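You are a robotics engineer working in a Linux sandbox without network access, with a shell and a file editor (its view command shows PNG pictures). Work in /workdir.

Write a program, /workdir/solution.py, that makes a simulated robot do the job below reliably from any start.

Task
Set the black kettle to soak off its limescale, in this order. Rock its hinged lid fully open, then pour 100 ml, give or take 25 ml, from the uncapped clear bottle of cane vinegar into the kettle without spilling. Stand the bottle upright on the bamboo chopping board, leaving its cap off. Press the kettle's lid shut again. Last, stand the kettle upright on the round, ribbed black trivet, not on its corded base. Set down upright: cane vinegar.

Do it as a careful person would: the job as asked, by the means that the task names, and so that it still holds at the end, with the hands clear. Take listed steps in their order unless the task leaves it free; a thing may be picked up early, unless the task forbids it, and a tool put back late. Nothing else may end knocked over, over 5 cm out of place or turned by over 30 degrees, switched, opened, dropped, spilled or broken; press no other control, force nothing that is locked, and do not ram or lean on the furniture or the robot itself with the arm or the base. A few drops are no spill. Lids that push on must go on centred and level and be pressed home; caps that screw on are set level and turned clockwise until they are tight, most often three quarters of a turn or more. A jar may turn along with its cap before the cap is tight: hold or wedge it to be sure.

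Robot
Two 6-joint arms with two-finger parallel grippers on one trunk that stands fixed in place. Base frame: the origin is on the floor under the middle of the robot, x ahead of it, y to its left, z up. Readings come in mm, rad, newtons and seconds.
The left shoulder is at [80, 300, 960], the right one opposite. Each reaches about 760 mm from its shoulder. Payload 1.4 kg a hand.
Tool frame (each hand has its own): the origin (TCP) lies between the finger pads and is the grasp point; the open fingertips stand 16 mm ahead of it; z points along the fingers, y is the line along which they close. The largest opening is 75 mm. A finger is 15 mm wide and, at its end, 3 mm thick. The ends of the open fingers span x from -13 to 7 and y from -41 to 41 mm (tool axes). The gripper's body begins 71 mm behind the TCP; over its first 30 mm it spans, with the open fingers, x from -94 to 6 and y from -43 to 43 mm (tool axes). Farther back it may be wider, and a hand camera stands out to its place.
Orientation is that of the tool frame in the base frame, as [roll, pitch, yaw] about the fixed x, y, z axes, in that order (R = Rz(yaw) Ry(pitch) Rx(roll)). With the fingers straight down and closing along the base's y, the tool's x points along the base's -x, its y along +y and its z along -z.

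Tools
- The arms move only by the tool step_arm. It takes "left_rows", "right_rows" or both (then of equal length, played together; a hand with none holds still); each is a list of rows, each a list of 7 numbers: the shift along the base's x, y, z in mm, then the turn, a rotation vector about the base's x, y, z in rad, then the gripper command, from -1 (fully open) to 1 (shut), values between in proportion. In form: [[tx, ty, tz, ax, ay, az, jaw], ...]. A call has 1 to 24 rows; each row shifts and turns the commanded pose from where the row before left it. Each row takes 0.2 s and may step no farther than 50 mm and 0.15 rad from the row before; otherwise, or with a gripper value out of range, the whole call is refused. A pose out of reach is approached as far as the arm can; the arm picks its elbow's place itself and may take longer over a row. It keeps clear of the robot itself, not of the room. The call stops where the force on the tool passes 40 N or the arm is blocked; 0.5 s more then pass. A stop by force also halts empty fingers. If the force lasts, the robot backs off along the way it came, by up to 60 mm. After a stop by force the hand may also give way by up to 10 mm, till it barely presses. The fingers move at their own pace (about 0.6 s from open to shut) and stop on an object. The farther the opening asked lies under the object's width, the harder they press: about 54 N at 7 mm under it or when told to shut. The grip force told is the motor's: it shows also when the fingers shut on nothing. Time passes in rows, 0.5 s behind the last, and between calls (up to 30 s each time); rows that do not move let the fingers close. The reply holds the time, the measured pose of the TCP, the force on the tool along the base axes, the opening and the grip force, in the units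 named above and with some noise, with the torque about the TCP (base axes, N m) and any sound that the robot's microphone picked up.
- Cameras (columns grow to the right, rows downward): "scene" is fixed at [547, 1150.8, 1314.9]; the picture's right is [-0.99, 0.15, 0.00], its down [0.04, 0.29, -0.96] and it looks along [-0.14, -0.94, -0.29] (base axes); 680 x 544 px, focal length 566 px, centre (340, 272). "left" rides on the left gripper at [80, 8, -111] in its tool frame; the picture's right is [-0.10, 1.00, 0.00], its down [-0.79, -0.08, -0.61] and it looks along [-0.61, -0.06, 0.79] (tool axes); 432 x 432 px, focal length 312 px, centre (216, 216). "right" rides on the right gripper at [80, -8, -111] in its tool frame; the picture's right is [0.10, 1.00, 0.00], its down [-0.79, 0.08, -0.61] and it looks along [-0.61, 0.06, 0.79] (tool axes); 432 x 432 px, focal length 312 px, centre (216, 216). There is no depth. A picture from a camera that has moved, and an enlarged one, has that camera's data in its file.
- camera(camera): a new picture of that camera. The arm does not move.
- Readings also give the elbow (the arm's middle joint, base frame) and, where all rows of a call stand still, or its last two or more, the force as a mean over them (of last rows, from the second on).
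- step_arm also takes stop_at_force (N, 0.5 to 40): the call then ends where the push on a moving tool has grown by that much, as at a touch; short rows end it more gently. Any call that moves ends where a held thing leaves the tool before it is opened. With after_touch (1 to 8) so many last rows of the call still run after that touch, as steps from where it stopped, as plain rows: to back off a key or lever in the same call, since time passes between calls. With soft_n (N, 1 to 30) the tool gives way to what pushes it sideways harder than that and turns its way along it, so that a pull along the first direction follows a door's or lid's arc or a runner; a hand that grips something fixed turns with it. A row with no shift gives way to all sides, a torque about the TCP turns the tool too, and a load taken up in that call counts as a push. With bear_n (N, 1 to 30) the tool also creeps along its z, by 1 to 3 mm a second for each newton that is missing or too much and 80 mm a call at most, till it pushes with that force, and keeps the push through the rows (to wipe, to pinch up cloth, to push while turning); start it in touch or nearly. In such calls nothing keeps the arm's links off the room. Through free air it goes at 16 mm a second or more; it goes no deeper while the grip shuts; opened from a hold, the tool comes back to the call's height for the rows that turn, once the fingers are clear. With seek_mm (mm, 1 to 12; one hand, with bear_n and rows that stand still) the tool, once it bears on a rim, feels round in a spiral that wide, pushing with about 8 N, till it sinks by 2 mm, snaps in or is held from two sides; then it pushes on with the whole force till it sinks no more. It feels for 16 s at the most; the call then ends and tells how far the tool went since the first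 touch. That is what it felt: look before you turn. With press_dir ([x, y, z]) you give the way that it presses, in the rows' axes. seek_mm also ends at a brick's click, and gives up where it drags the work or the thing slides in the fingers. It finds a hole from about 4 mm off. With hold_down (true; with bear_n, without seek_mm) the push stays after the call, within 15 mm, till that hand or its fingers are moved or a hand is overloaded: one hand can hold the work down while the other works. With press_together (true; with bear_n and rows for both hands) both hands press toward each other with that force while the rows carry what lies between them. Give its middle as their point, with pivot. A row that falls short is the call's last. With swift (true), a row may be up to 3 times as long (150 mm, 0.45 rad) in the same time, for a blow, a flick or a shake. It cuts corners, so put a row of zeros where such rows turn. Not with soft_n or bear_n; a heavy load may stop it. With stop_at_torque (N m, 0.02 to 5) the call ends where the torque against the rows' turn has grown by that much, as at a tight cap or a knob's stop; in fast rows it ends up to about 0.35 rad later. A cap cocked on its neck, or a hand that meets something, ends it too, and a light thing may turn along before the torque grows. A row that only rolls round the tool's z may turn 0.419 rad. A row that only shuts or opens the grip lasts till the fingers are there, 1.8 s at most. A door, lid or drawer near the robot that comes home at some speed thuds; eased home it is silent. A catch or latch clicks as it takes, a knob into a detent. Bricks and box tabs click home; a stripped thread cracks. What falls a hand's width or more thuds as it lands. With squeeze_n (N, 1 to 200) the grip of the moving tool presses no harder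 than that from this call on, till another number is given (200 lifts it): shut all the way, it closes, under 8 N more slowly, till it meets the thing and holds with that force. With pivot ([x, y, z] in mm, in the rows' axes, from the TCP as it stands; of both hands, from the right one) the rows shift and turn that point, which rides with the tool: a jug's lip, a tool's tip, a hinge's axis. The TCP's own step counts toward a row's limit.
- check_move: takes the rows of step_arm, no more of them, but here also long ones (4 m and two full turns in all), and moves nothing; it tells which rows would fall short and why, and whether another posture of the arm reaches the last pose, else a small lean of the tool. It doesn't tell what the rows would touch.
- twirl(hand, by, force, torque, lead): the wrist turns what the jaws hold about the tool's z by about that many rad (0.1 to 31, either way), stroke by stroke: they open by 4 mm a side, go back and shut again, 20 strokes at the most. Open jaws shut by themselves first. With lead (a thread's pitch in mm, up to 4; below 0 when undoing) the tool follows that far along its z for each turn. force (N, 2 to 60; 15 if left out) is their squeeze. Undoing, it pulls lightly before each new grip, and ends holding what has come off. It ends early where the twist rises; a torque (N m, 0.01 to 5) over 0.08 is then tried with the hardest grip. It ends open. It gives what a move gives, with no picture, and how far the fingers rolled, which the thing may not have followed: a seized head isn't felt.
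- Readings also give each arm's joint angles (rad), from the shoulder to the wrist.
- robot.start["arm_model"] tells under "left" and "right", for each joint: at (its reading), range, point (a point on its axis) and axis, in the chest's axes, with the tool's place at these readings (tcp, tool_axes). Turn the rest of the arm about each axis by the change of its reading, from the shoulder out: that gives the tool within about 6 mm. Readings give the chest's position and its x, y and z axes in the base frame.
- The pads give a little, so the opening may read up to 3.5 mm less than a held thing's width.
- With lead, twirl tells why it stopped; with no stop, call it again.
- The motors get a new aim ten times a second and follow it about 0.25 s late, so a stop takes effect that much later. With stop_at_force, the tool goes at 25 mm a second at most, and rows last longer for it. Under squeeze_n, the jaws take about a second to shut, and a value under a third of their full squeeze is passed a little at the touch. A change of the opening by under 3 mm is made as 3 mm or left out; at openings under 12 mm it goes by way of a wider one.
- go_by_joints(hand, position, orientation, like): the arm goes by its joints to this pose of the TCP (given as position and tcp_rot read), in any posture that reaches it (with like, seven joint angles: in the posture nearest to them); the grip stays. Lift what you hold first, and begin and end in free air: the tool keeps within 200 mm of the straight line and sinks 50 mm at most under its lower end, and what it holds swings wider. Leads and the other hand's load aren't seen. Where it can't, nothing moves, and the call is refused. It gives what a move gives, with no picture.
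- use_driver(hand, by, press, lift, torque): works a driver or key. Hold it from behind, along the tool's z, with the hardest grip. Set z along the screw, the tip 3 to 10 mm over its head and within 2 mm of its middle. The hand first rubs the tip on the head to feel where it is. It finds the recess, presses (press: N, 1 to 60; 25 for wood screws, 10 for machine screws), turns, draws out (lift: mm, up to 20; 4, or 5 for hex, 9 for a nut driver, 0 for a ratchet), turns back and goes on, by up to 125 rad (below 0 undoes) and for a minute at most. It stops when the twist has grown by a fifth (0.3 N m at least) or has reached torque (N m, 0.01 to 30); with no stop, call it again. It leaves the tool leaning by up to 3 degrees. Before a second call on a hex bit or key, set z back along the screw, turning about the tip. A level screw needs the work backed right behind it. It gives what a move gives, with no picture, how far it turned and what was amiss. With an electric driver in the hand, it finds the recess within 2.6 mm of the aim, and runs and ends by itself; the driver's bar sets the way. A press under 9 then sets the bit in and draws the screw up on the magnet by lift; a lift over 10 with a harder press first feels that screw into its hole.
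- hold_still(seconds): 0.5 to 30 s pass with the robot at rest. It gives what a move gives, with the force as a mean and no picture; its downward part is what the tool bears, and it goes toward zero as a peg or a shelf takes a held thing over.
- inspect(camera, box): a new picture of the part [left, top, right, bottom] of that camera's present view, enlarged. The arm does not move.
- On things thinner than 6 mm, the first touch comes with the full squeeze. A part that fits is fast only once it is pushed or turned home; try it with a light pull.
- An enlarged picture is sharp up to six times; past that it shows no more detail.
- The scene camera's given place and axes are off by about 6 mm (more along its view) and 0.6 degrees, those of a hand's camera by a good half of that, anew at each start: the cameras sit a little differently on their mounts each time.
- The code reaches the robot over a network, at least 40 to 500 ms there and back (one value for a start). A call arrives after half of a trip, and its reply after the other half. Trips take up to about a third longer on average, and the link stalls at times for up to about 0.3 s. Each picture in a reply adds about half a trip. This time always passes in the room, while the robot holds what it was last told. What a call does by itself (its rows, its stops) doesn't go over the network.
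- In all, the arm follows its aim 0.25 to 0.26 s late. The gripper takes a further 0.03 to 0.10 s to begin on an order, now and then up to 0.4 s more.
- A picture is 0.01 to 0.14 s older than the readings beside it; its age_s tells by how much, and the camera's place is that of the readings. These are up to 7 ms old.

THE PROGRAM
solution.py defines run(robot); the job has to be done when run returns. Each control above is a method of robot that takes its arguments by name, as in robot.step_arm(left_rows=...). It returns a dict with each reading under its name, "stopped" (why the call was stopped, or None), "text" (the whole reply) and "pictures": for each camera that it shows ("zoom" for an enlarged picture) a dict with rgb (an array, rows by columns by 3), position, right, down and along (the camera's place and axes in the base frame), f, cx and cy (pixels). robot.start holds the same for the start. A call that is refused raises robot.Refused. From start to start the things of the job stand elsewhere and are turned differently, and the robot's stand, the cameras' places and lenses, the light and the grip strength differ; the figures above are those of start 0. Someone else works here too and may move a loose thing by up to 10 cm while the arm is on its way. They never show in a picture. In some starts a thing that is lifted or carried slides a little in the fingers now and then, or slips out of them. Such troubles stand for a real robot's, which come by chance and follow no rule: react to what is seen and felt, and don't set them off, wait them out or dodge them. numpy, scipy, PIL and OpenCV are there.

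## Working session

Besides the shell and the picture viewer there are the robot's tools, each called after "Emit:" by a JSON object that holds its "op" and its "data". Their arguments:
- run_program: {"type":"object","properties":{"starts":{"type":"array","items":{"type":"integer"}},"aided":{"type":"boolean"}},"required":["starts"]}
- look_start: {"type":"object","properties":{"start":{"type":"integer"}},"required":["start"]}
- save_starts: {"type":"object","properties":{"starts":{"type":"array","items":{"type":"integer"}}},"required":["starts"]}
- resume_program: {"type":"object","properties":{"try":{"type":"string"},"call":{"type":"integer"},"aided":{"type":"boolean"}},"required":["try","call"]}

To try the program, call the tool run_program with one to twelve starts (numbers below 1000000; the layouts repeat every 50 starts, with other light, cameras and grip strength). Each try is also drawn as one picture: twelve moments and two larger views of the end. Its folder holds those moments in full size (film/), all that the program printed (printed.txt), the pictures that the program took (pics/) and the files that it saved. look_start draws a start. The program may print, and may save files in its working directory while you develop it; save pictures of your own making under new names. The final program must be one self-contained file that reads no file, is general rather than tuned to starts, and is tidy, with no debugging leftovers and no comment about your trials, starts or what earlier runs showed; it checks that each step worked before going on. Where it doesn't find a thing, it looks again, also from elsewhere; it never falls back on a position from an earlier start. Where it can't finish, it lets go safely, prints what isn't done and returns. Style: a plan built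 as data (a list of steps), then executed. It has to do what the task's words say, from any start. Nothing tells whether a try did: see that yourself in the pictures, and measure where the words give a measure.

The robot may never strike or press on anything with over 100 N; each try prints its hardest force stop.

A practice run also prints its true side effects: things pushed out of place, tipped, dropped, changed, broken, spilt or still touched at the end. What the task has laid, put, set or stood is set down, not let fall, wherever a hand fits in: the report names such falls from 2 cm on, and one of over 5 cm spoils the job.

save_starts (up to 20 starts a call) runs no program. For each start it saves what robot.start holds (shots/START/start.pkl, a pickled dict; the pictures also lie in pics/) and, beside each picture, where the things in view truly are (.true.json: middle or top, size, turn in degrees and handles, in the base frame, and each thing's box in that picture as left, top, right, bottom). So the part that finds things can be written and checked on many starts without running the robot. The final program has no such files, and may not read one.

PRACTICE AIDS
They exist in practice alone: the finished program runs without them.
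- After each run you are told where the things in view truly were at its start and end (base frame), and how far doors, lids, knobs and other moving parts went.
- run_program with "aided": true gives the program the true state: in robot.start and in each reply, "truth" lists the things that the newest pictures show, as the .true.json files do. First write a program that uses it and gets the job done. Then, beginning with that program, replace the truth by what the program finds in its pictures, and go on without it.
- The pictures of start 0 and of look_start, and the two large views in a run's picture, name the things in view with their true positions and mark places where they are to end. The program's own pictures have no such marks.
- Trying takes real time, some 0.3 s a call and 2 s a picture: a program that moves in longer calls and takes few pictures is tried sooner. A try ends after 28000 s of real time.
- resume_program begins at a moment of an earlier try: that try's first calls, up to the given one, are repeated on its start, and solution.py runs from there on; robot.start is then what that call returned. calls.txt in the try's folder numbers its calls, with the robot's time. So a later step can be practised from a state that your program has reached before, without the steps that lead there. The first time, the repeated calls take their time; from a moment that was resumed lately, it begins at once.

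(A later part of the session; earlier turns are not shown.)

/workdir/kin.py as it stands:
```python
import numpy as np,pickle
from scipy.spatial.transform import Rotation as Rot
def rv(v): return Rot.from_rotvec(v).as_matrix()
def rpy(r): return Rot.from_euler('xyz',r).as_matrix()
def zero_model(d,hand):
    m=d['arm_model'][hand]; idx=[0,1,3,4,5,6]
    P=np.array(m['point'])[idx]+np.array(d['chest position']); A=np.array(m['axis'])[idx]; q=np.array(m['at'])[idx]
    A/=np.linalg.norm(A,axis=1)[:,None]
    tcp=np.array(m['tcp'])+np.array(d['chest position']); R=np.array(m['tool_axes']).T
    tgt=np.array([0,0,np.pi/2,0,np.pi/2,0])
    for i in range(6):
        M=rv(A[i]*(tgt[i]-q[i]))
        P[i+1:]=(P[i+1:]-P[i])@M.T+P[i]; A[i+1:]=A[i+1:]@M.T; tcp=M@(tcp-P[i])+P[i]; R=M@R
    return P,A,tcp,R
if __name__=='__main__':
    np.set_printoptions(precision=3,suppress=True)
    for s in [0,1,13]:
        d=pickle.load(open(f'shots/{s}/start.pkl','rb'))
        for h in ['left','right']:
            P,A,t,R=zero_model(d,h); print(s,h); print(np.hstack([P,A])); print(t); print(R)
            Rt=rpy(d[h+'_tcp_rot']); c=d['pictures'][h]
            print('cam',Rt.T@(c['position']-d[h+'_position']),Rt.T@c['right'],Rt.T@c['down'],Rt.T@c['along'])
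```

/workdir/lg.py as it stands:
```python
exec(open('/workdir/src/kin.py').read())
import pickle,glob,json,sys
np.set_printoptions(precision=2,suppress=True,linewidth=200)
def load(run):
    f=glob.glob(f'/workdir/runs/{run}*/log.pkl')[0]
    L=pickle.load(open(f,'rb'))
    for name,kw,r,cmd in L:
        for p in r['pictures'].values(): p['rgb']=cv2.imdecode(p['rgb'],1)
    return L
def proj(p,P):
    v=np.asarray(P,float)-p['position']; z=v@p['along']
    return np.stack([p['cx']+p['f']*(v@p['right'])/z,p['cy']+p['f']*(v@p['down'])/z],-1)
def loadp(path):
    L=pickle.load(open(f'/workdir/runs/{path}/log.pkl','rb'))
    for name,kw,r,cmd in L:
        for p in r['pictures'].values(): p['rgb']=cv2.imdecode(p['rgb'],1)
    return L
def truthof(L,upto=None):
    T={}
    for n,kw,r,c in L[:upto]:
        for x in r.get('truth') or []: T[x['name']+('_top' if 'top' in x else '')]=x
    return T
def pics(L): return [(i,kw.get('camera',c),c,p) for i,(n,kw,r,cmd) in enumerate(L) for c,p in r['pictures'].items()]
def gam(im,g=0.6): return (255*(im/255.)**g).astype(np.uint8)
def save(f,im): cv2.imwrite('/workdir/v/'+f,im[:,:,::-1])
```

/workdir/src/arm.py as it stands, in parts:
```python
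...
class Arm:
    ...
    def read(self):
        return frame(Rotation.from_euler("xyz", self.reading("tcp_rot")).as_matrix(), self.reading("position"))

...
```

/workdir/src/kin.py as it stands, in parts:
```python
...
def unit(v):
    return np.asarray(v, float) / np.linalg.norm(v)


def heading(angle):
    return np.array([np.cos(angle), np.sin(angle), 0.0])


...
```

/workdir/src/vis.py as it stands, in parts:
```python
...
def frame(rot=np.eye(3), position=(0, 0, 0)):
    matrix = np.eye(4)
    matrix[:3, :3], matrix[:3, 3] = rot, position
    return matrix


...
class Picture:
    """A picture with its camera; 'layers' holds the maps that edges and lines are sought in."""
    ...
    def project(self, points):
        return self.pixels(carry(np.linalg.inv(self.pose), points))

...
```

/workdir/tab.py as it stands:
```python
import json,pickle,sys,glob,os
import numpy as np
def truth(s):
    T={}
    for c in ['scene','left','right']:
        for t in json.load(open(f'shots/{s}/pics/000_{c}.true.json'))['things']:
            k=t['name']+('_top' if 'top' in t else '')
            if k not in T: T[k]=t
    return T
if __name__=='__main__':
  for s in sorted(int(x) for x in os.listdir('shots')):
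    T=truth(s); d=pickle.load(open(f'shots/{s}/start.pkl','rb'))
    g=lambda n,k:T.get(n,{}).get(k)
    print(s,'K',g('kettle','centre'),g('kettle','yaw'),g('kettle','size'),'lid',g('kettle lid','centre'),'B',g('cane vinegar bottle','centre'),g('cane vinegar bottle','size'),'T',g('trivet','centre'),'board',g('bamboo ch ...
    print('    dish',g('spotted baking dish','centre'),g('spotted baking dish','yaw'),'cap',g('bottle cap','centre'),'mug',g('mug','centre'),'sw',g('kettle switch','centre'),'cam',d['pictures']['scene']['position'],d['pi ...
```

View /workdir/v/m.png

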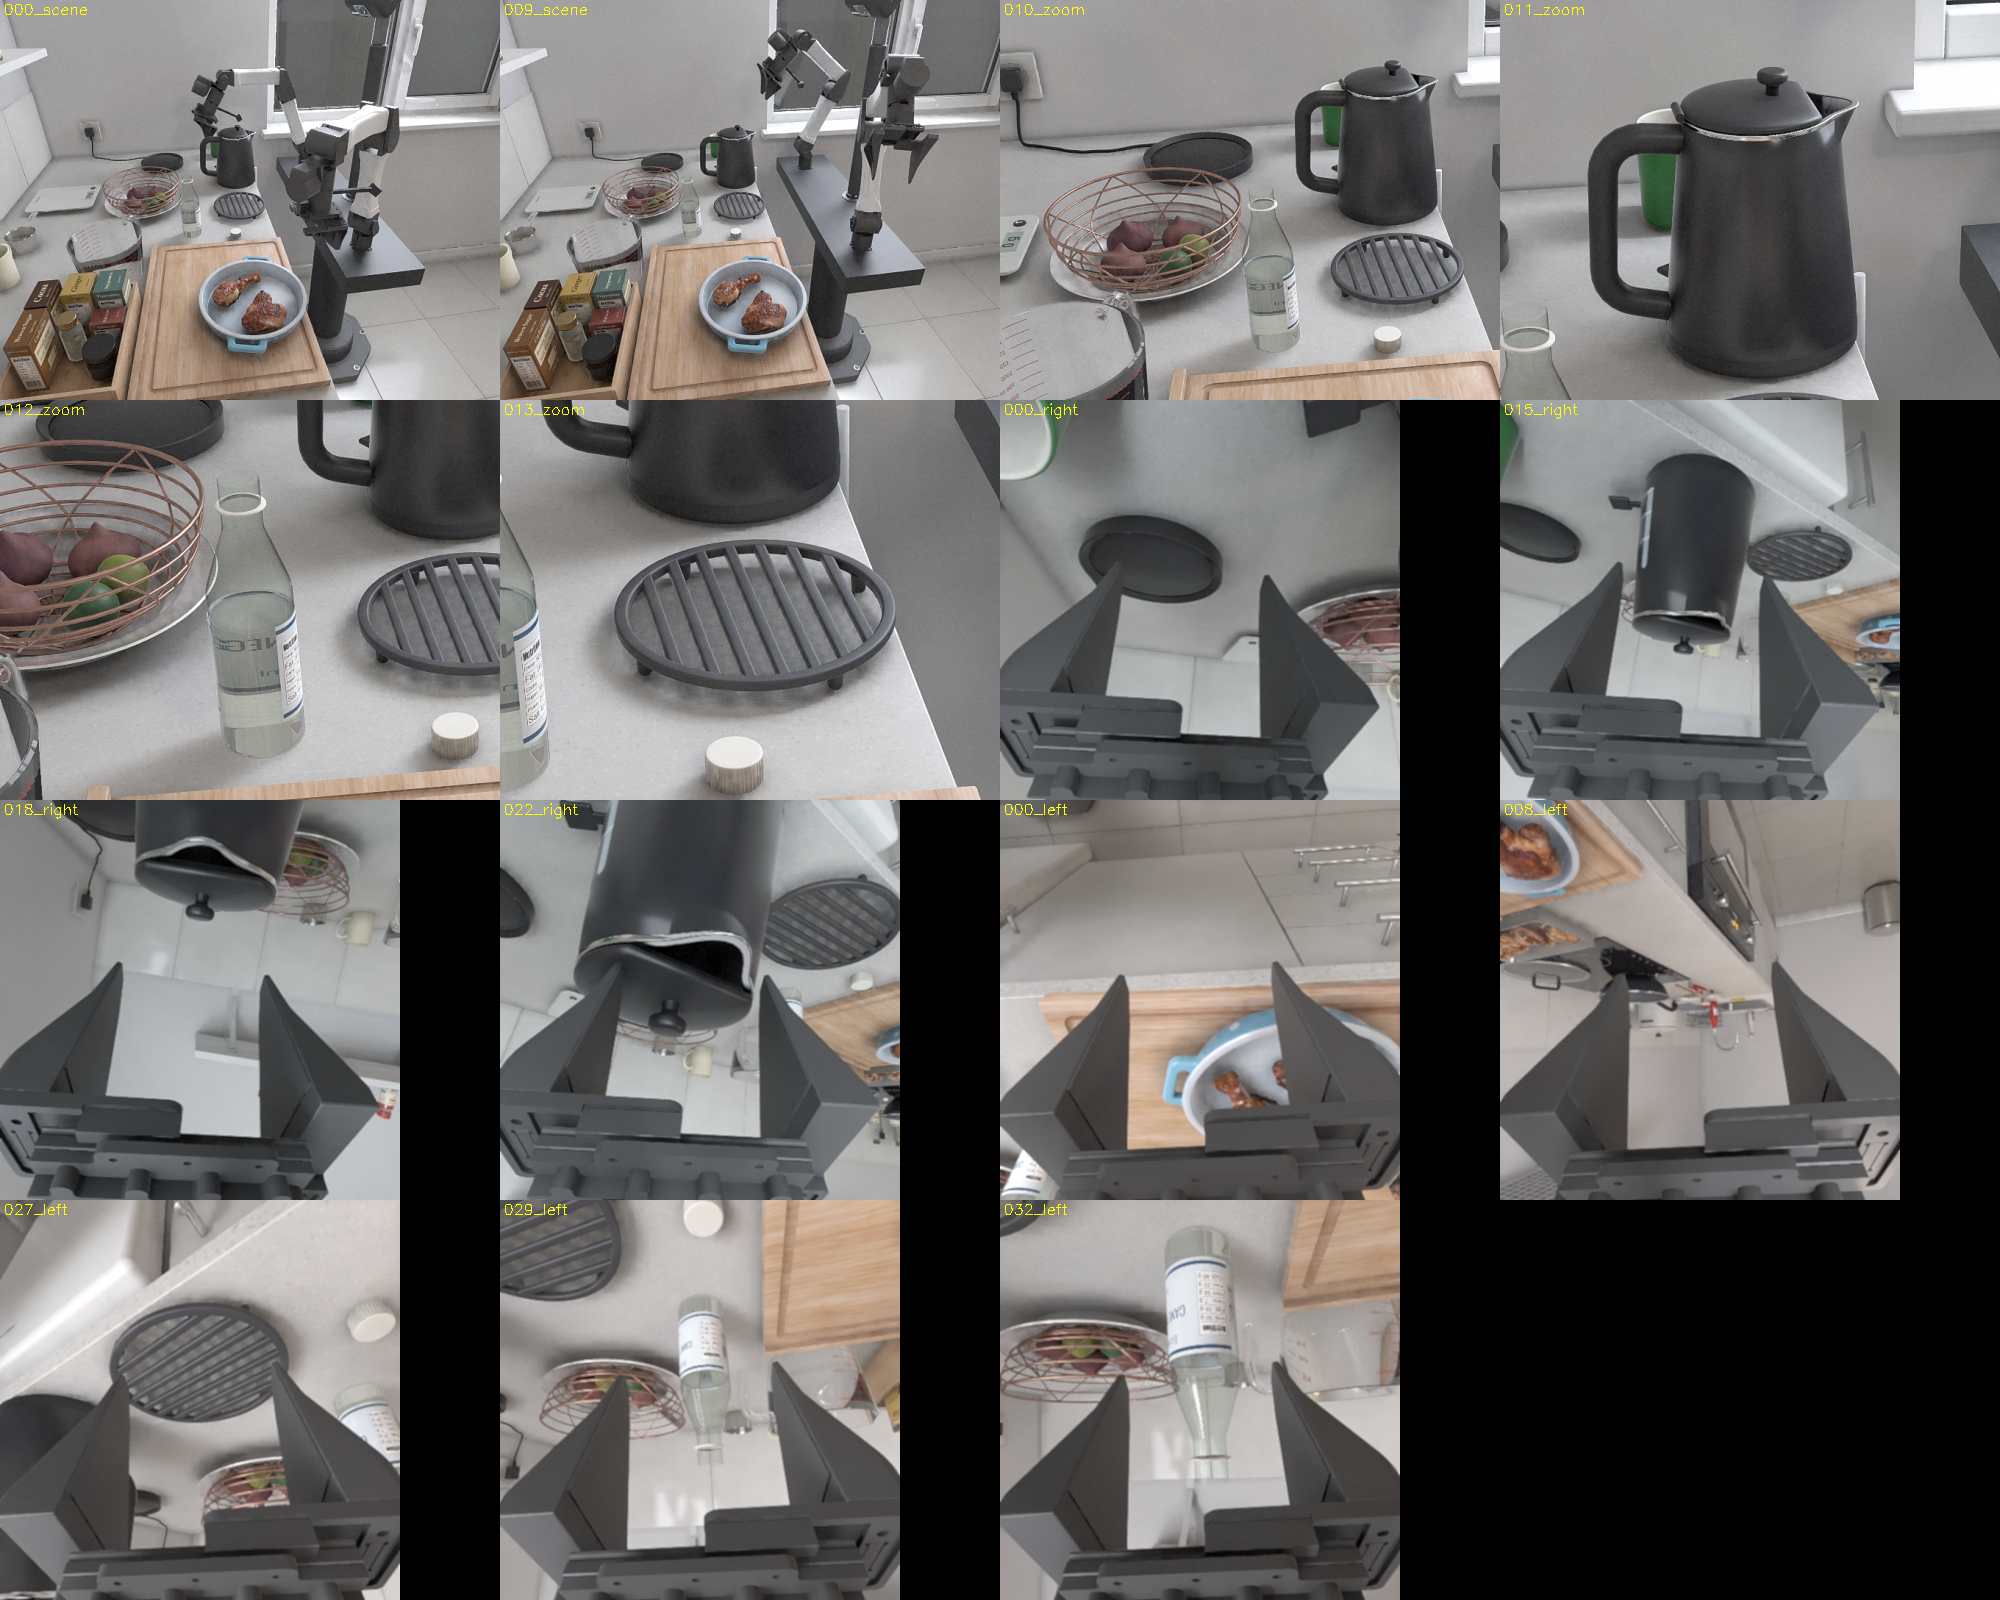

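```bash
cd /workdir && cat > t2.py <<'E'
exec(open('lg.py').read())
import os
for run in sorted(os.listdir('runs')):
    if not os.path.exists(f'runs/{run}/log.pkl') or run.endswith('start0'): continue
    L=pickle.load(open(f'runs/{run}/log.pkl','rb')); last={}
    for i,(n,kw,r,c) in enumerate(L):
        for x in r.get('truth') or []:
            if 'centre' not in x: continue
            k=x['name']
            if k in last and np.linalg.norm(np.subtract(x['centre'],last[k]))>3: print(run,i,k,last[k],x['centre'])
            last[k]=x['centre']
from tab import truth
for s in range(20):
    T=truth(s); g=lambda n:np.array(T[n]['centre'][:2]) if n in T else np.zeros(2)*np.nan
    d=g('bamboo chopping board')-[515,469]; a=np.radians(T['kettle']['yaw']); K=g('kettle')-28*heading(a)[:2]
    print(s,'d',d,'K',(K-d).round(),T['kettle']['yaw'],'V',g('trivet')-d,'B',g('cane vinegar bottle')-d,'mug',g('mug')-d,'cap',g('bottle cap')-d,'dish',g('spotted baking dish')-d,'KV %.0f BV %.0f KB %.0f'%tuple(np.linalg.norm(v) for v in (K-g('trivet'),g('cane vinegar bottle')-g('trivet'),K-g('cane vinegar bottle'))))
for k,v in truth(0).items(): print(k,v.get('centre',v.get('top')),v.get('size'))
E
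python3 t2.py
```

```text
005_start1 13 lime [809.0, 5.0, 929.0] [787.0, -33.0, 930.0]
005_start1 14 lime [787.0, -33.0, 930.0] [809.0, 5.0, 929.0]
005_start1 14 lime [809.0, 5.0, 929.0] [787.0, -33.0, 930.0]
005_start1 15 lime [787.0, -33.0, 930.0] [809.0, 5.0, 929.0]
005_start1 15 lime [809.0, 5.0, 929.0] [787.0, -33.0, 930.0]
005_start1 16 lime [787.0, -33.0, 930.0] [809.0, 5.0, 929.0]
005_start1 16 lime [809.0, 5.0, 929.0] [787.0, -33.0, 930.0]
005_start10 13 lime [759.0, 5.0, 929.0] [737.0, -33.0, 930.0]
005_start10 14 lime [737.0, -33.0, 930.0] [759.0, 5.0, 929.0]
005_start10 14 lime [759.0, 5.0, 929.0] [737.0, -33.0, 930.0]
005_start10 15 lime [737.0, -33.0, 930.0] [759.0, 5.0, 929.0]
005_start10 15 lime [759.0, 5.0, 929.0] [737.0, -33.0, 930.0]
005_start10 16 lime [737.0, -33.0, 930.0] [759.0, 5.0, 929.0]
005_start10 16 lime [759.0, 5.0, 929.0] [737.0, -33.0, 930.0]
005_start2 13 lime [737.0, 17.0, 930.0] [759.0, 55.0, 929.0]
005_start2 14 lime [759.0, 55.0, 929.0] [737.0, 17.0, 930.0]
005_start2 14 lime [737.0, 17.0, 930.0] [759.0, 55.0, 929.0]
005_start2 15 lime [759.0, 55.0, 929.0] [737.0, 17.0, 930.0]
005_start2 15 red onion [754.0, -30.0, 934.0] [826.0, 39.0, 933.0]
005_start2 16 lime [737.0, 17.0, 930.0] [759.0, 55.0, 929.0]
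005_start2 16 lime [759.0, 55.0, 929.0] [737.0, 17.0, 930.0]
005_start2 16 red onion [826.0, 39.0, 933.0] [754.0, -30.0, 934.0]
005_start2 16 red onion [754.0, -30.0, 934.0] [826.0, 39.0, 933.0]
005_start3 13 lime [737.0, 17.0, 930.0] [759.0, 55.0, 929.0]
005_start3 13 red onion [754.0, -30.0, 934.0] [826.0, 39.0, 933.0]
005_start3 14 lime [759.0, 55.0, 929.0] [737.0, 17.0, 930.0]
005_start3 14 lime [737.0, 17.0, 930.0] [759.0, 55.0, 929.0]
005_start3 14 red onion [826.0, 39.0, 933.0] [754.0, -30.0, 934.0]
005_start3 14 red onion [754.0, -30.0, 934.0] [826.0, 39.0, 933.0]
005_start3 15 lime [759.0, 55.0, 929.0] [737.0, 17.0, 930.0]
005_start3 15 lime [737.0, 17.0, 930.0] [759.0, 55.0, 929.0]
005_start3 15 red onion [826.0, 39.0, 933.0] [754.0, -30.0, 934.0]
005_start3 15 red onion [754.0, -30.0, 934.0] [826.0, 39.0, 933.0]
005_start3 15 red onion [826.0, 39.0, 933.0] [826.0, -26.0, 936.0]
005_start3 16 lime [759.0, 55.0, 929.0] [737.0, 17.0, 930.0]
005_start3 16 lime [737.0, 17.0, 930.0] [759.0, 55.0, 929.0]
005_start3 16 red onion [826.0, -26.0, 936.0] [754.0, -30.0, 934.0]
005_start3 16 red onion [754.0, -30.0, 934.0] [826.0, 39.0, 933.0]
005_start3 16 red onion [826.0, 39.0, 933.0] [826.0, -26.0, 936.0]
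005_start8 13 lime [859.0, -95.0, 929.0] [837.0, -133.0, 930.0]
005_start8 14 lime [837.0, -133.0, 930.0] [859.0, -95.0, 929.0]
005_start8 14 lime [859.0, -95.0, 929.0] [837.0, -133.0, 930.0]
005_start8 15 lime [837.0, -133.0, 930.0] [859.0, -95.0, 929.0]
005_start8 15 lime [859.0, -95.0, 929.0] [837.0, -133.0, 930.0]
005_start8 15 red onion [854.0, -180.0, 934.0] [926.0, -111.0, 933.0]
005_start8 16 lime [837.0, -133.0, 930.0] [859.0, -95.0, 929.0]
005_start8 16 lime [859.0, -95.0, 929.0] [837.0, -133.0, 930.0]
005_start8 16 red onion [926.0, -111.0, 933.0] [854.0, -180.0, 934.0]
005_start8 16 red onion [854.0, -180.0, 934.0] [926.0, -111.0, 933.0]
005_start9 13 lime [787.0, -83.0, 930.0] [809.0, -45.0, 929.0]
005_start9 15 lime [809.0, -45.0, 929.0] [787.0, -83.0, 930.0]
005_start9 16 lime [787.0, -83.0, 930.0] [809.0, -45.0, 929.0]
005_start9 16 lime [809.0, -45.0, 929.0] [787.0, -83.0, 930.0]
021_start12 14 lime [737.0, -83.0, 930.0] [759.0, -45.0, 929.0]
021_start12 15 lime [759.0, -45.0, 929.0] [737.0, -83.0, 930.0]
021_start12 15 lime [737.0, -83.0, 930.0] [759.0, -45.0, 929.0]
021_start12 17 lime [759.0, -45.0, 929.0] [737.0, -83.0, 930.0]
021_start12 17 lime [737.0, -83.0, 930.0] [759.0, -45.0, 929.0]
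021_start12 18 lime [759.0, -45.0, 929.0] [737.0, -83.0, 930.0]
021_start12 18 lime [737.0, -83.0, 930.0] [759.0, -45.0, 929.0]
021_start12 21 lime [759.0, -45.0, 929.0] [737.0, -83.0, 930.0]
021_start12 21 lime [737.0, -83.0, 930.0] [759.0, -45.0, 929.0]
021_start12 22 lime [759.0, -45.0, 929.0] [737.0, -83.0, 930.0]
021_start12 22 lime [737.0, -83.0, 930.0] [759.0, -45.0, 929.0]
021_start12 23 lime [759.0, -45.0, 929.0] [737.0, -83.0, 930.0]
021_start12 24 lime [737.0, -83.0, 930.0] [759.0, -45.0, 929.0]
021_start12 24 lime [759.0, -45.0, 929.0] [737.0, -83.0, 930.0]
021_start12 25 lime [737.0, -83.0, 930.0] [759.0, -45.0, 929.0]
021_start12 25 lime [759.0, -45.0, 929.0] [737.0, -83.0, 930.0]
021_start12 26 lime [737.0, -83.0, 930.0] [759.0, -45.0, 929.0]
021_start12 26 lime [759.0, -45.0, 929.0] [737.0, -83.0, 930.0]
021_start13 21 lime [687.0, 17.0, 930.0] [709.0, 55.0, 929.0]
021_start13 22 lime [709.0, 55.0, 929.0] [687.0, 17.0, 930.0]
021_start13 22 lime [687.0, 17.0, 930.0] [709.0, 55.0, 929.0]
021_start13 23 lime [709.0, 55.0, 929.0] [687.0, 17.0, 930.0]
021_start13 24 lime [687.0, 17.0, 930.0] [709.0, 55.0, 929.0]
021_start13 24 lime [709.0, 55.0, 929.0] [687.0, 17.0, 930.0]
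021_start13 25 lime [687.0, 17.0, 930.0] [709.0, 55.0, 929.0]
021_start13 25 lime [709.0, 55.0, 929.0] [687.0, 17.0, 930.0]
021_start13 26 lime [687.0, 17.0, 930.0] [709.0, 55.0, 929.0]
021_start13 26 lime [709.0, 55.0, 929.0] [687.0, 17.0, 930.0]
021_start14 17 lime [787.0, -83.0, 930.0] [809.0, -45.0, 929.0]
021_start14 18 lime [809.0, -45.0, 929.0] [787.0, -83.0, 930.0]
021_start14 18 lime [787.0, -83.0, 930.0] [809.0, -45.0, 929.0]
021_start14 21 lime [809.0, -45.0, 929.0] [787.0, -83.0, 930.0]
021_start14 21 lime [787.0, -83.0, 930.0] [809.0, -45.0, 929.0]
021_start14 22 lime [809.0, -45.0, 929.0] [787.0, -83.0, 930.0]
021_start14 22 lime [787.0, -83.0, 930.0] [809.0, -45.0, 929.0]
021_start14 23 lime [809.0, -45.0, 929.0] [787.0, -83.0, 930.0]
021_start14 24 lime [787.0, -83.0, 930.0] [809.0, -45.0, 929.0]
021_start14 24 lime [809.0, -45.0, 929.0] [787.0, -83.0, 930.0]
021_start14 25 lime [787.0, -83.0, 930.0] [809.0, -45.0, 929.0]
021_start14 25 lime [809.0, -45.0, 929.0] [787.0, -83.0, 930.0]
021_start14 26 lime [787.0, -83.0, 930.0] [809.0, -45.0, 929.0]
021_start14 26 lime [809.0, -45.0, 929.0] [787.0, -83.0, 930.0]
021_start16 17 lime [687.0, -33.0, 930.0] [709.0, 5.0, 929.0]
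021_start16 18 lime [709.0, 5.0, 929.0] [687.0, -33.0, 930.0]
021_start16 18 lime [687.0, -33.0, 930.0] [709.0, 5.0, 929.0]
021_start16 21 lime [709.0, 5.0, 929.0] [687.0, -33.0, 930.0]
021_start16 21 lime [687.0, -33.0, 930.0] [709.0, 5.0, 929.0]
021_start16 22 lime [709.0, 5.0, 929.0] [687.0, -33.0, 930.0]
021_start16 22 lime [687.0, -33.0, 930.0] [709.0, 5.0, 929.0]
021_start16 23 lime [709.0, 5.0, 929.0] [687.0, -33.0, 930.0]
021_start16 24 lime [687.0, -33.0, 930.0] [709.0, 5.0, 929.0]
021_start16 24 lime [709.0, 5.0, 929.0] [687.0, -33.0, 930.0]
021_start16 25 lime [687.0, -33.0, 930.0] [709.0, 5.0, 929.0]
021_start16 25 lime [709.0, 5.0, 929.0] [687.0, -33.0, 930.0]
021_start16 26 lime [687.0, -33.0, 930.0] [709.0, 5.0, 929.0]
021_start16 26 lime [709.0, 5.0, 929.0] [687.0, -33.0, 930.0]
021_start19 17 lime [837.0, -133.0, 930.0] [859.0, -95.0, 929.0]
021_start19 18 lime [859.0, -95.0, 929.0] [837.0, -133.0, 930.0]
021_start19 18 lime [837.0, -133.0, 930.0] [859.0, -95.0, 929.0]
021_start19 23 lime [859.0, -95.0, 929.0] [837.0, -133.0, 930.0]
021_start19 24 lime [837.0, -133.0, 930.0] [859.0, -95.0, 929.0]
021_start19 24 lime [859.0, -95.0, 929.0] [837.0, -133.0, 930.0]
021_start19 25 lime [837.0, -133.0, 930.0] [859.0, -95.0, 929.0]
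021_start19 25 lime [859.0, -95.0, 929.0] [837.0, -133.0, 930.0]
021_start19 26 lime [837.0, -133.0, 930.0] [859.0, -95.0, 929.0]
021_start19 26 lime [859.0, -95.0, 929.0] [837.0, -133.0, 930.0]
021_start4 14 lime [837.0, -133.0, 930.0] [859.0, -95.0, 929.0]
021_start4 14 red onion [854.0, -180.0, 934.0] [926.0, -176.0, 936.0]
021_start4 15 red onion [926.0, -176.0, 936.0] [854.0, -180.0, 934.0]
021_start4 15 lime [859.0, -95.0, 929.0] [837.0, -133.0, 930.0]
021_start4 15 lime [837.0, -133.0, 930.0] [859.0, -95.0, 929.0]
021_start4 15 red onion [854.0, -180.0, 934.0] [926.0, -176.0, 936.0]
021_start4 17 lime [859.0, -95.0, 929.0] [837.0, -133.0, 930.0]
021_start4 17 lime [837.0, -133.0, 930.0] [859.0, -95.0, 929.0]
021_start4 17 red onion [926.0, -176.0, 936.0] [854.0, -180.0, 934.0]
021_start4 18 lime [859.0, -95.0, 929.0] [837.0, -133.0, 930.0]
021_start4 18 lime [837.0, -133.0, 930.0] [859.0, -95.0, 929.0]
021_start4 21 lime [859.0, -95.0, 929.0] [837.0, -133.0, 930.0]
021_start4 23 lime [837.0, -133.0, 930.0] [859.0, -95.0, 929.0]
021_start4 24 lime [859.0, -95.0, 929.0] [837.0, -133.0, 930.0]
021_start4 24 lime [837.0, -133.0, 930.0] [859.0, -95.0, 929.0]
021_start4 25 lime [859.0, -95.0, 929.0] [837.0, -133.0, 930.0]
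021_start4 25 lime [837.0, -133.0, 930.0] [859.0, -95.0, 929.0]
021_start4 25 red onion [854.0, -180.0, 934.0] [926.0, -111.0, 933.0]
021_start4 26 lime [859.0, -95.0, 929.0] [837.0, -133.0, 930.0]
021_start4 26 lime [837.0, -133.0, 930.0] [859.0, -95.0, 929.0]
021_start4 26 red onion [926.0, -111.0, 933.0] [854.0, -180.0, 934.0]
021_start4 26 red onion [854.0, -180.0, 934.0] [926.0, -111.0, 933.0]
021_start7 17 lime [787.0, -33.0, 930.0] [809.0, 5.0, 929.0]
021_start7 18 lime [809.0, 5.0, 929.0] [787.0, -33.0, 930.0]
021_start7 18 lime [787.0, -33.0, 930.0] [809.0, 5.0, 929.0]
021_start7 21 lime [809.0, 5.0, 929.0] [787.0, -33.0, 930.0]
021_start7 21 lime [787.0, -33.0, 930.0] [809.0, 5.0, 929.0]
021_start7 22 lime [809.0, 5.0, 929.0] [787.0, -33.0, 930.0]
021_start7 22 lime [787.0, -33.0, 930.0] [809.0, 5.0, 929.0]
021_start7 23 lime [809.0, 5.0, 929.0] [787.0, -33.0, 930.0]
021_start7 24 lime [787.0, -33.0, 930.0] [809.0, 5.0, 929.0]
021_start7 24 lime [809.0, 5.0, 929.0] [787.0, -33.0, 930.0]
021_start7 25 lime [787.0, -33.0, 930.0] [809.0, 5.0, 929.0]
021_start7 25 lime [809.0, 5.0, 929.0] [787.0, -33.0, 930.0]
021_start7 26 lime [787.0, -33.0, 930.0] [809.0, 5.0, 929.0]
021_start7 26 lime [809.0, 5.0, 929.0] [787.0, -33.0, 930.0]
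021_start8 17 lime [837.0, -133.0, 930.0] [859.0, -95.0, 929.0]
021_start8 18 lime [859.0, -95.0, 929.0] [837.0, -133.0, 930.0]
021_start8 18 lime [837.0, -133.0, 930.0] [859.0, -95.0, 929.0]
021_start8 21 lime [859.0, -95.0, 929.0] [837.0, -133.0, 930.0]
021_start8 21 lime [837.0, -133.0, 930.0] [859.0, -95.0, 929.0]
021_start8 22 lime [859.0, -95.0, 929.0] [837.0, -133.0, 930.0]
021_start8 22 lime [837.0, -133.0, 930.0] [859.0, -95.0, 929.0]
021_start8 23 lime [859.0, -95.0, 929.0] [837.0, -133.0, 930.0]
021_start8 24 lime [837.0, -133.0, 930.0] [859.0, -95.0, 929.0]
021_start8 24 lime [859.0, -95.0, 929.0] [837.0, -133.0, 930.0]
021_start8 25 lime [837.0, -133.0, 930.0] [859.0, -95.0, 929.0]
021_start8 25 lime [859.0, -95.0, 929.0] [837.0, -133.0, 930.0]
021_start8 26 lime [837.0, -133.0, 930.0] [859.0, -95.0, 929.0]
021_start8 26 lime [859.0, -95.0, 929.0] [837.0, -133.0, 930.0]
0 d [0. 0.] K [ 484. -261.] 122.0 V [430.  40.] B [594. 169.] mug [ 430. -460.] cap [450. 190.] dish [450. 500.] KV 306 BV 209 KB 444
1 d [100.   0.] K [ 421. -240.] 60.0 V [403.  23.] B [566. 137.] mug [ 430. -460.] cap [450. 190.] dish [450. 500.] KV 264 BV 199 KB 404
2 d [50. 50.] K [ 436. -198.] -118.0 V [416.  36.] B [564. 106.] mug [ 430. -460.] cap [450. 190.] dish [450. 500.] KV 235 BV 164 KB 330
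3 d [50. 50.] K [ 440. -190.] 2.0 V [396.  39.] B [565.  71.] mug [ 430. -460.] cap [450. 190.] dish [450. 500.] KV 233 BV 172 KB 289
4 d [ 150. -100.] K [ 463. -224.] -154.0 V [410.  54.] B [565.  39.] mug [ 430. -460.] cap [450. 190.] dish [450. 500.] KV 283 BV 156 KB 282
5 d [50. 50.] K [ 511. -211.] -87.0 V [460. -15.] B [508. 126.] mug [ 430. -460.] cap [450. 190.] dish [450. 500.] KV 202 BV 149 KB 337
6 d [50.  0.] K [ 488. -231.] 117.0 V [421.  53.] B [589. 143.] mug [ 430. -460.] cap [450. 190.] dish [450. 500.] KV 292 BV 191 KB 387
7 d [100.   0.] K [ 451. -204.] -79.0 V [429.  33.] B [558. 183.] mug [ 430. -460.] cap [450. 190.] dish [450. 500.] KV 238 BV 198 KB 401
8 d [ 150. -100.] K [ 408. -207.] 14.0 V [430.  40.] B [599. 146.] mug [nan nan] cap [nan nan] dish [451. 500.] KV 248 BV 199 KB 401
9 d [100. -50.] K [ 478. -191.] 176.0 V [412.  46.] B [574. 185.] mug [ 430. -460.] cap [450. 190.] dish [450. 500.] KV 246 BV 213 KB 388
10 d [50.  0.] K [ 441. -198.] -17.0 V [407.  20.] B [606. 161.] mug [ 430. -460.] cap [450. 190.] dish [450. 500.] KV 220 BV 244 KB 395
11 d [ 50. -50.] K [ 481. -189.] -132.0 V [417.  45.] B [606. 179.] mug [nan nan] cap [450. 190.] dish [450. 500.] KV 243 BV 232 KB 389
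12 d [ 50. -50.] K [ 487. -219.] -96.0 V [425.  28.] B [577. 151.] mug [nan nan] cap [450. 190.] dish [450. 500.] KV 255 BV 196 KB 381
13 d [ 0. 50.] K [ 405. -188.] 4.0 V [nan nan] B [582. 157.] mug [ 430. -460.] cap [450. 190.] dish [450. 500.] KV nan BV nan KB 388
14 d [100. -50.] K [ 473. -280.] 73.0 V [430.  40.] B [544. 174.] mug [nan nan] cap [450. 190.] dish [450. 500.] KV 323 BV 176 KB 459
15 d [100.   0.] K [ 465. -199.] -121.0 V [401.  34.] B [585. 140.] mug [ 430. -460.] cap [450. 190.] dish [450. 500.] KV 242 BV 212 KB 359
16 d [0. 0.] K [ 439. -189.] -116.0 V [421.  29.] B [574. 161.] mug [ 430. -460.] cap [450. 190.] dish [450. 500.] KV 219 BV 202 KB 375
17 d [ 150. -100.] K [ 452. -230.] -163.0 V [406.  35.] B [588. 157.] mug [nan nan] cap [450. 190.] dish [450. 500.] KV 269 BV 219 KB 410
18 d [50.  0.] K [ 491. -233.] 86.0 V [430.  40.] B [581. 156.] mug [ 430. -460.] cap [450. 190.] dish [450. 500.] KV 280 BV 190 KB 399
19 d [ 150. -100.] K [ 409. -246.] 40.0 V [434.  29.] B [586. 163.] mug [ 430. -460.] cap [450. 190.] dish [450. 500.] KV 276 BV 203 KB 446
kettle lid [484.0, -261.0, 1099.0] None
cane vinegar bottle [594.0, 169.0, 1001.0] [58.0, 58.0, 203.0]
kettle [469.0, -237.0, 998.0] [219.0, 156.0, 196.0]
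chopping board_top [510.0, 470.0, 918.0] [400.0, 300.0]
trivet_top [430.0, 40.0, 918.0] [122.0, 122.0]
bottle cap [450.0, 190.0, 909.0] [33.0, 33.0, 18.0]
mug [430.0, -460.0, 947.0] [116.0, 78.0, 95.0]
spotted baking dish [450.0, 500.0, 939.0] [284.0, 244.0, 41.0]
browned chicken drumstick [480.0, 464.0, 947.0] [101.0, 123.0, 44.0]
browned chicken thigh [434.0, 540.0, 946.0] [117.0, 105.0, 43.0]
bamboo chopping board [515.0, 469.0, 914.0] [460.0, 372.0, 29.0]
trivet [430.0, 40.0, 909.0] [180.0, 180.0, 18.0]
kettle switch [539.0, -166.0, 922.0] None
```

```bash
cd /workdir && cat > t2.py <<'E'
exec(open('lg.py').read())
for f in ['vis','arm','kettle']: exec(open(f'src/{f}.py').read())
rows=[[],[],[]]
for s in (4,8,13,7,12,14,16,19):
    L=loadp(f'021_start{s}'); T=truthof(L); B=np.array(T['cane vinegar bottle']['centre']); B[2]=900; P=pics(L)
    zs=[p for i,cam,c,p in P if c=='zoom']; ls=[p for i,cam,c,p in P if c=='left']
    for k,p in enumerate((zs[2],ls[-2],ls[-1])):
        pic=Picture(p); v=B-p['position']; sd=unit(np.cross(v,Z))
        u,w=np.meshgrid(np.arange(-55,55,.45),np.arange(225,-25,-.5)); Q=B+u[...,None]*sd+w[...,None]*Z
        rows[k].append(cv2.remap(p['rgb'],pic.project(Q).astype(np.float32),None,cv2.INTER_CUBIC))
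save('m.png',np.vstack([np.hstack(r) for r in rows]))
E
python3 t2.py
```

```text
(no output)
```

View /workdir/v/m.png

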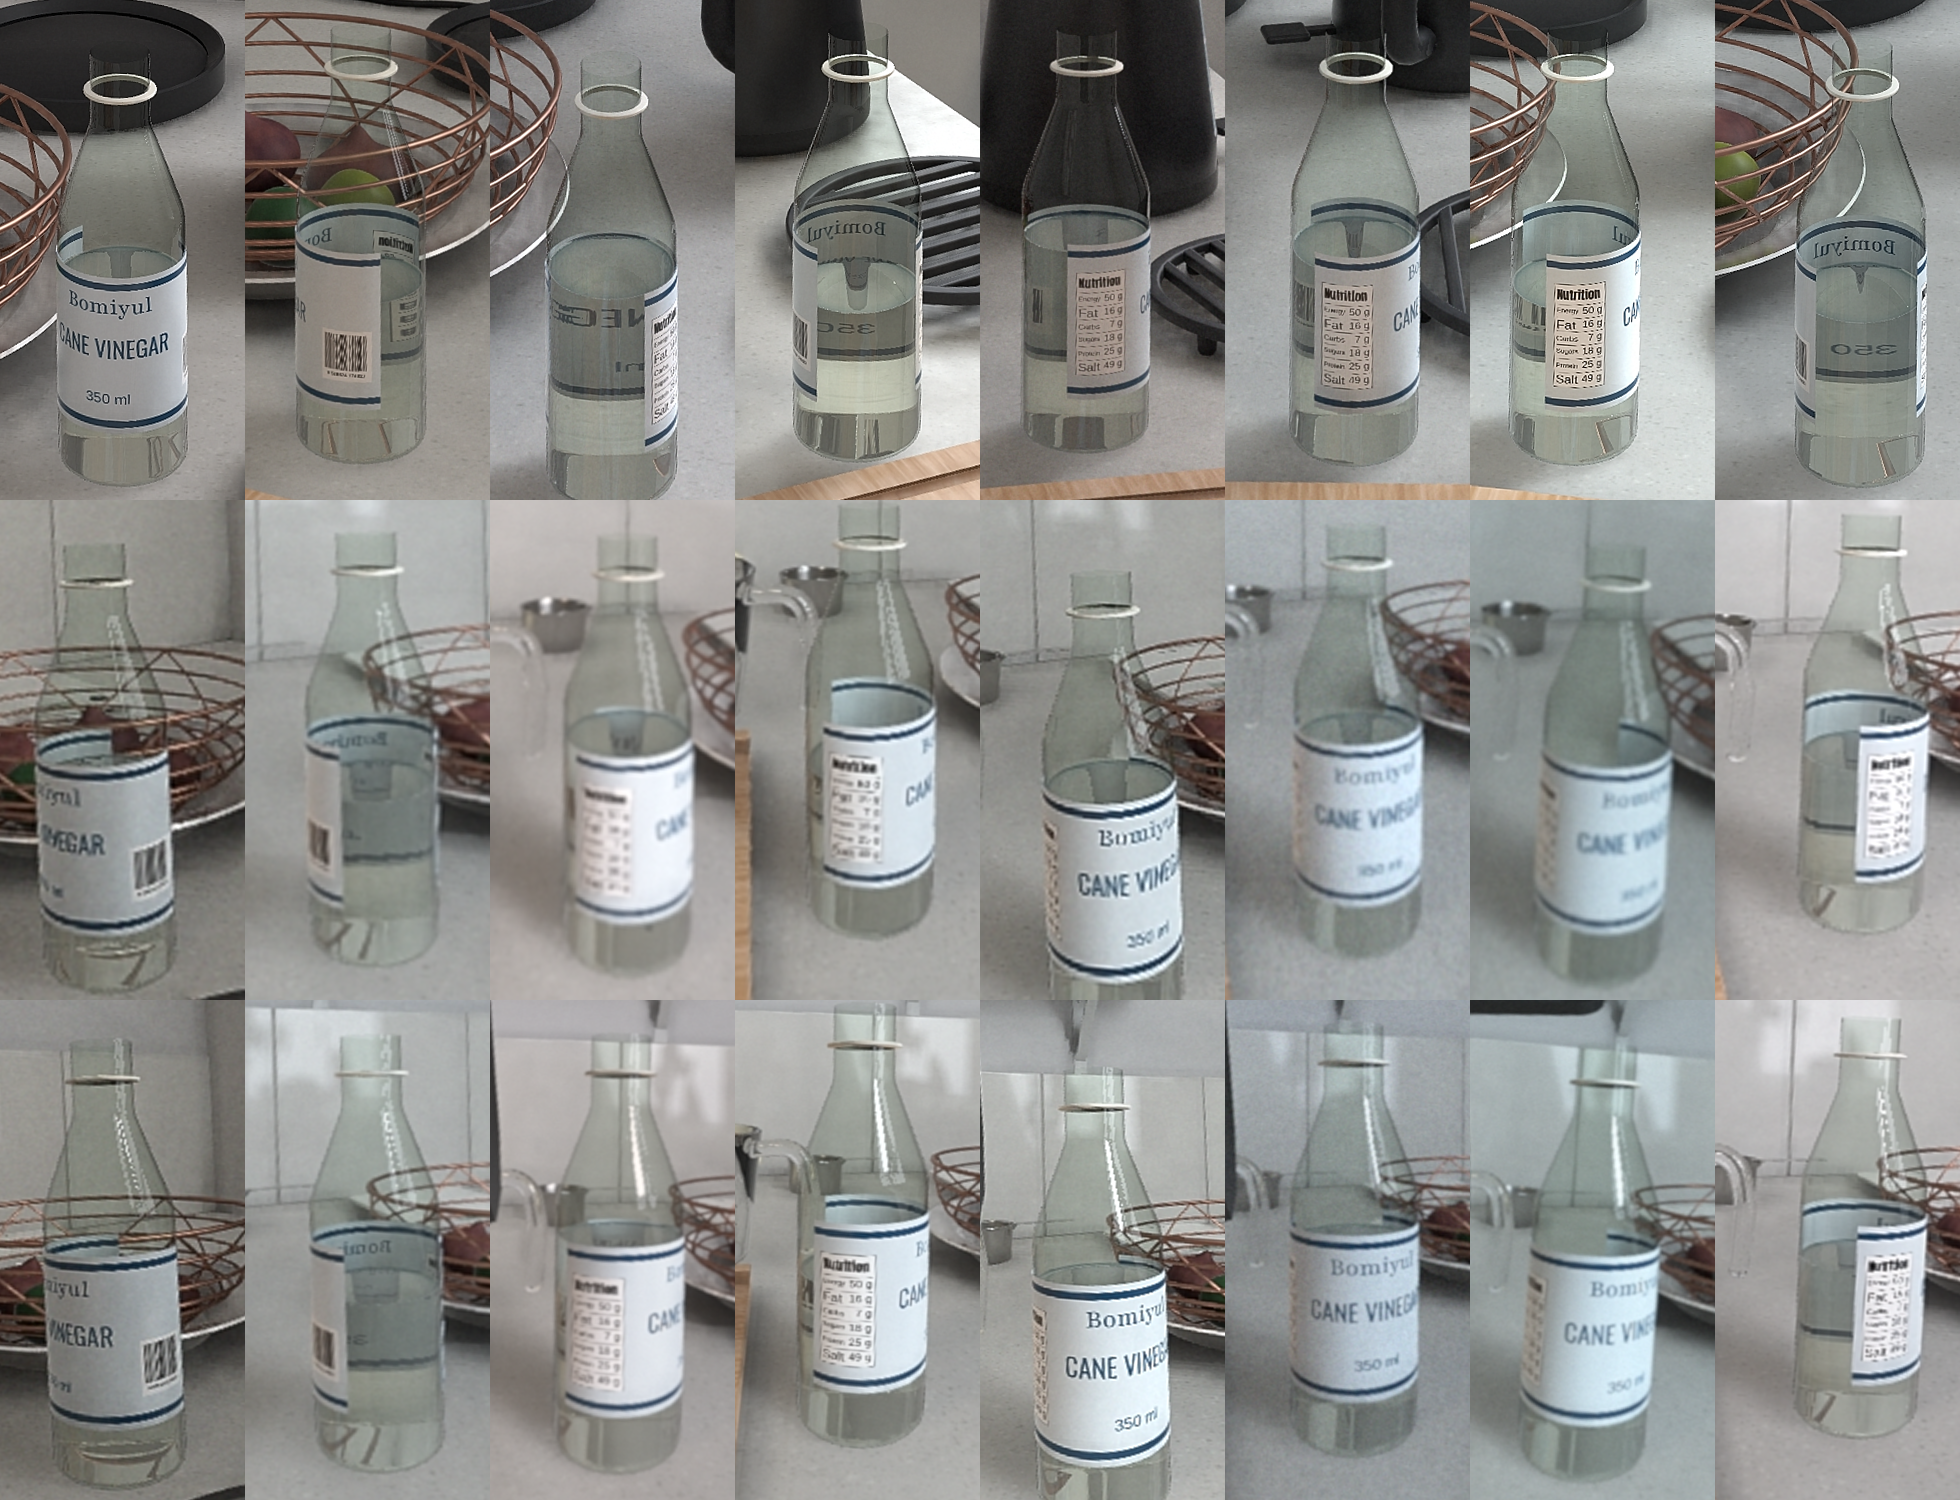

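```bash
cd /workdir && cat > t2.py <<'E'
exec(open('lg.py').read())
for f in ['vis','arm','kettle']: exec(open(f'src/{f}.py').read())
for h in ('right','left'):
  M=[]
  for s in range(20):
    d=pickle.load(open(f'shots/{s}/start.pkl','rb')); p=d['pictures'][h]; pic=Picture(p)
    read=frame(Rotation.from_euler('xyz',d[h+'_tcp_rot']).as_matrix(),d[h+'_position']); m=np.linalg.inv(read)@pic.pose
    M.append(np.r_[m[:3,3],m[:3,0],m[:3,2],p['f']])
  M=np.array(M); np.set_printoptions(precision=4); print(h,M.mean(0),M.std(0))
ims=[]
for s in (4,8,13,7):
    L=loadp(f'021_start{s}'); P=pics(L)
    p=[p for i,cam,c,p in P if c=='left'][-1]
    ims.append(np.hstack([cv2.resize(gam(p['rgb'][160:260,a:a+90],.6),None,fx=5,fy=5,interpolation=cv2.INTER_CUBIC) for a in (70,275)]))
save('m.png',np.vstack([np.hstack(ims[:2]),np.hstack(ims[2:])]))
E
python3 t2.py
```

```text
right [  80.7895   -7.899  -110.3683    0.0974    0.9952    0.       -0.6091    0.0596    0.7909  311.8   ] [0.7101 0.7798 0.2677 0.0011 0.0001 0.0011 0.0008 0.0009 0.0006 0.    ]
left [  80.513     8.0149 -110.9816   -0.0976    0.9952   -0.0001   -0.6094   -0.0597    0.7906  311.8   ] [0.3879 0.4055 0.2145 0.0014 0.0001 0.001  0.0007 0.001  0.0005 0.    ]
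```

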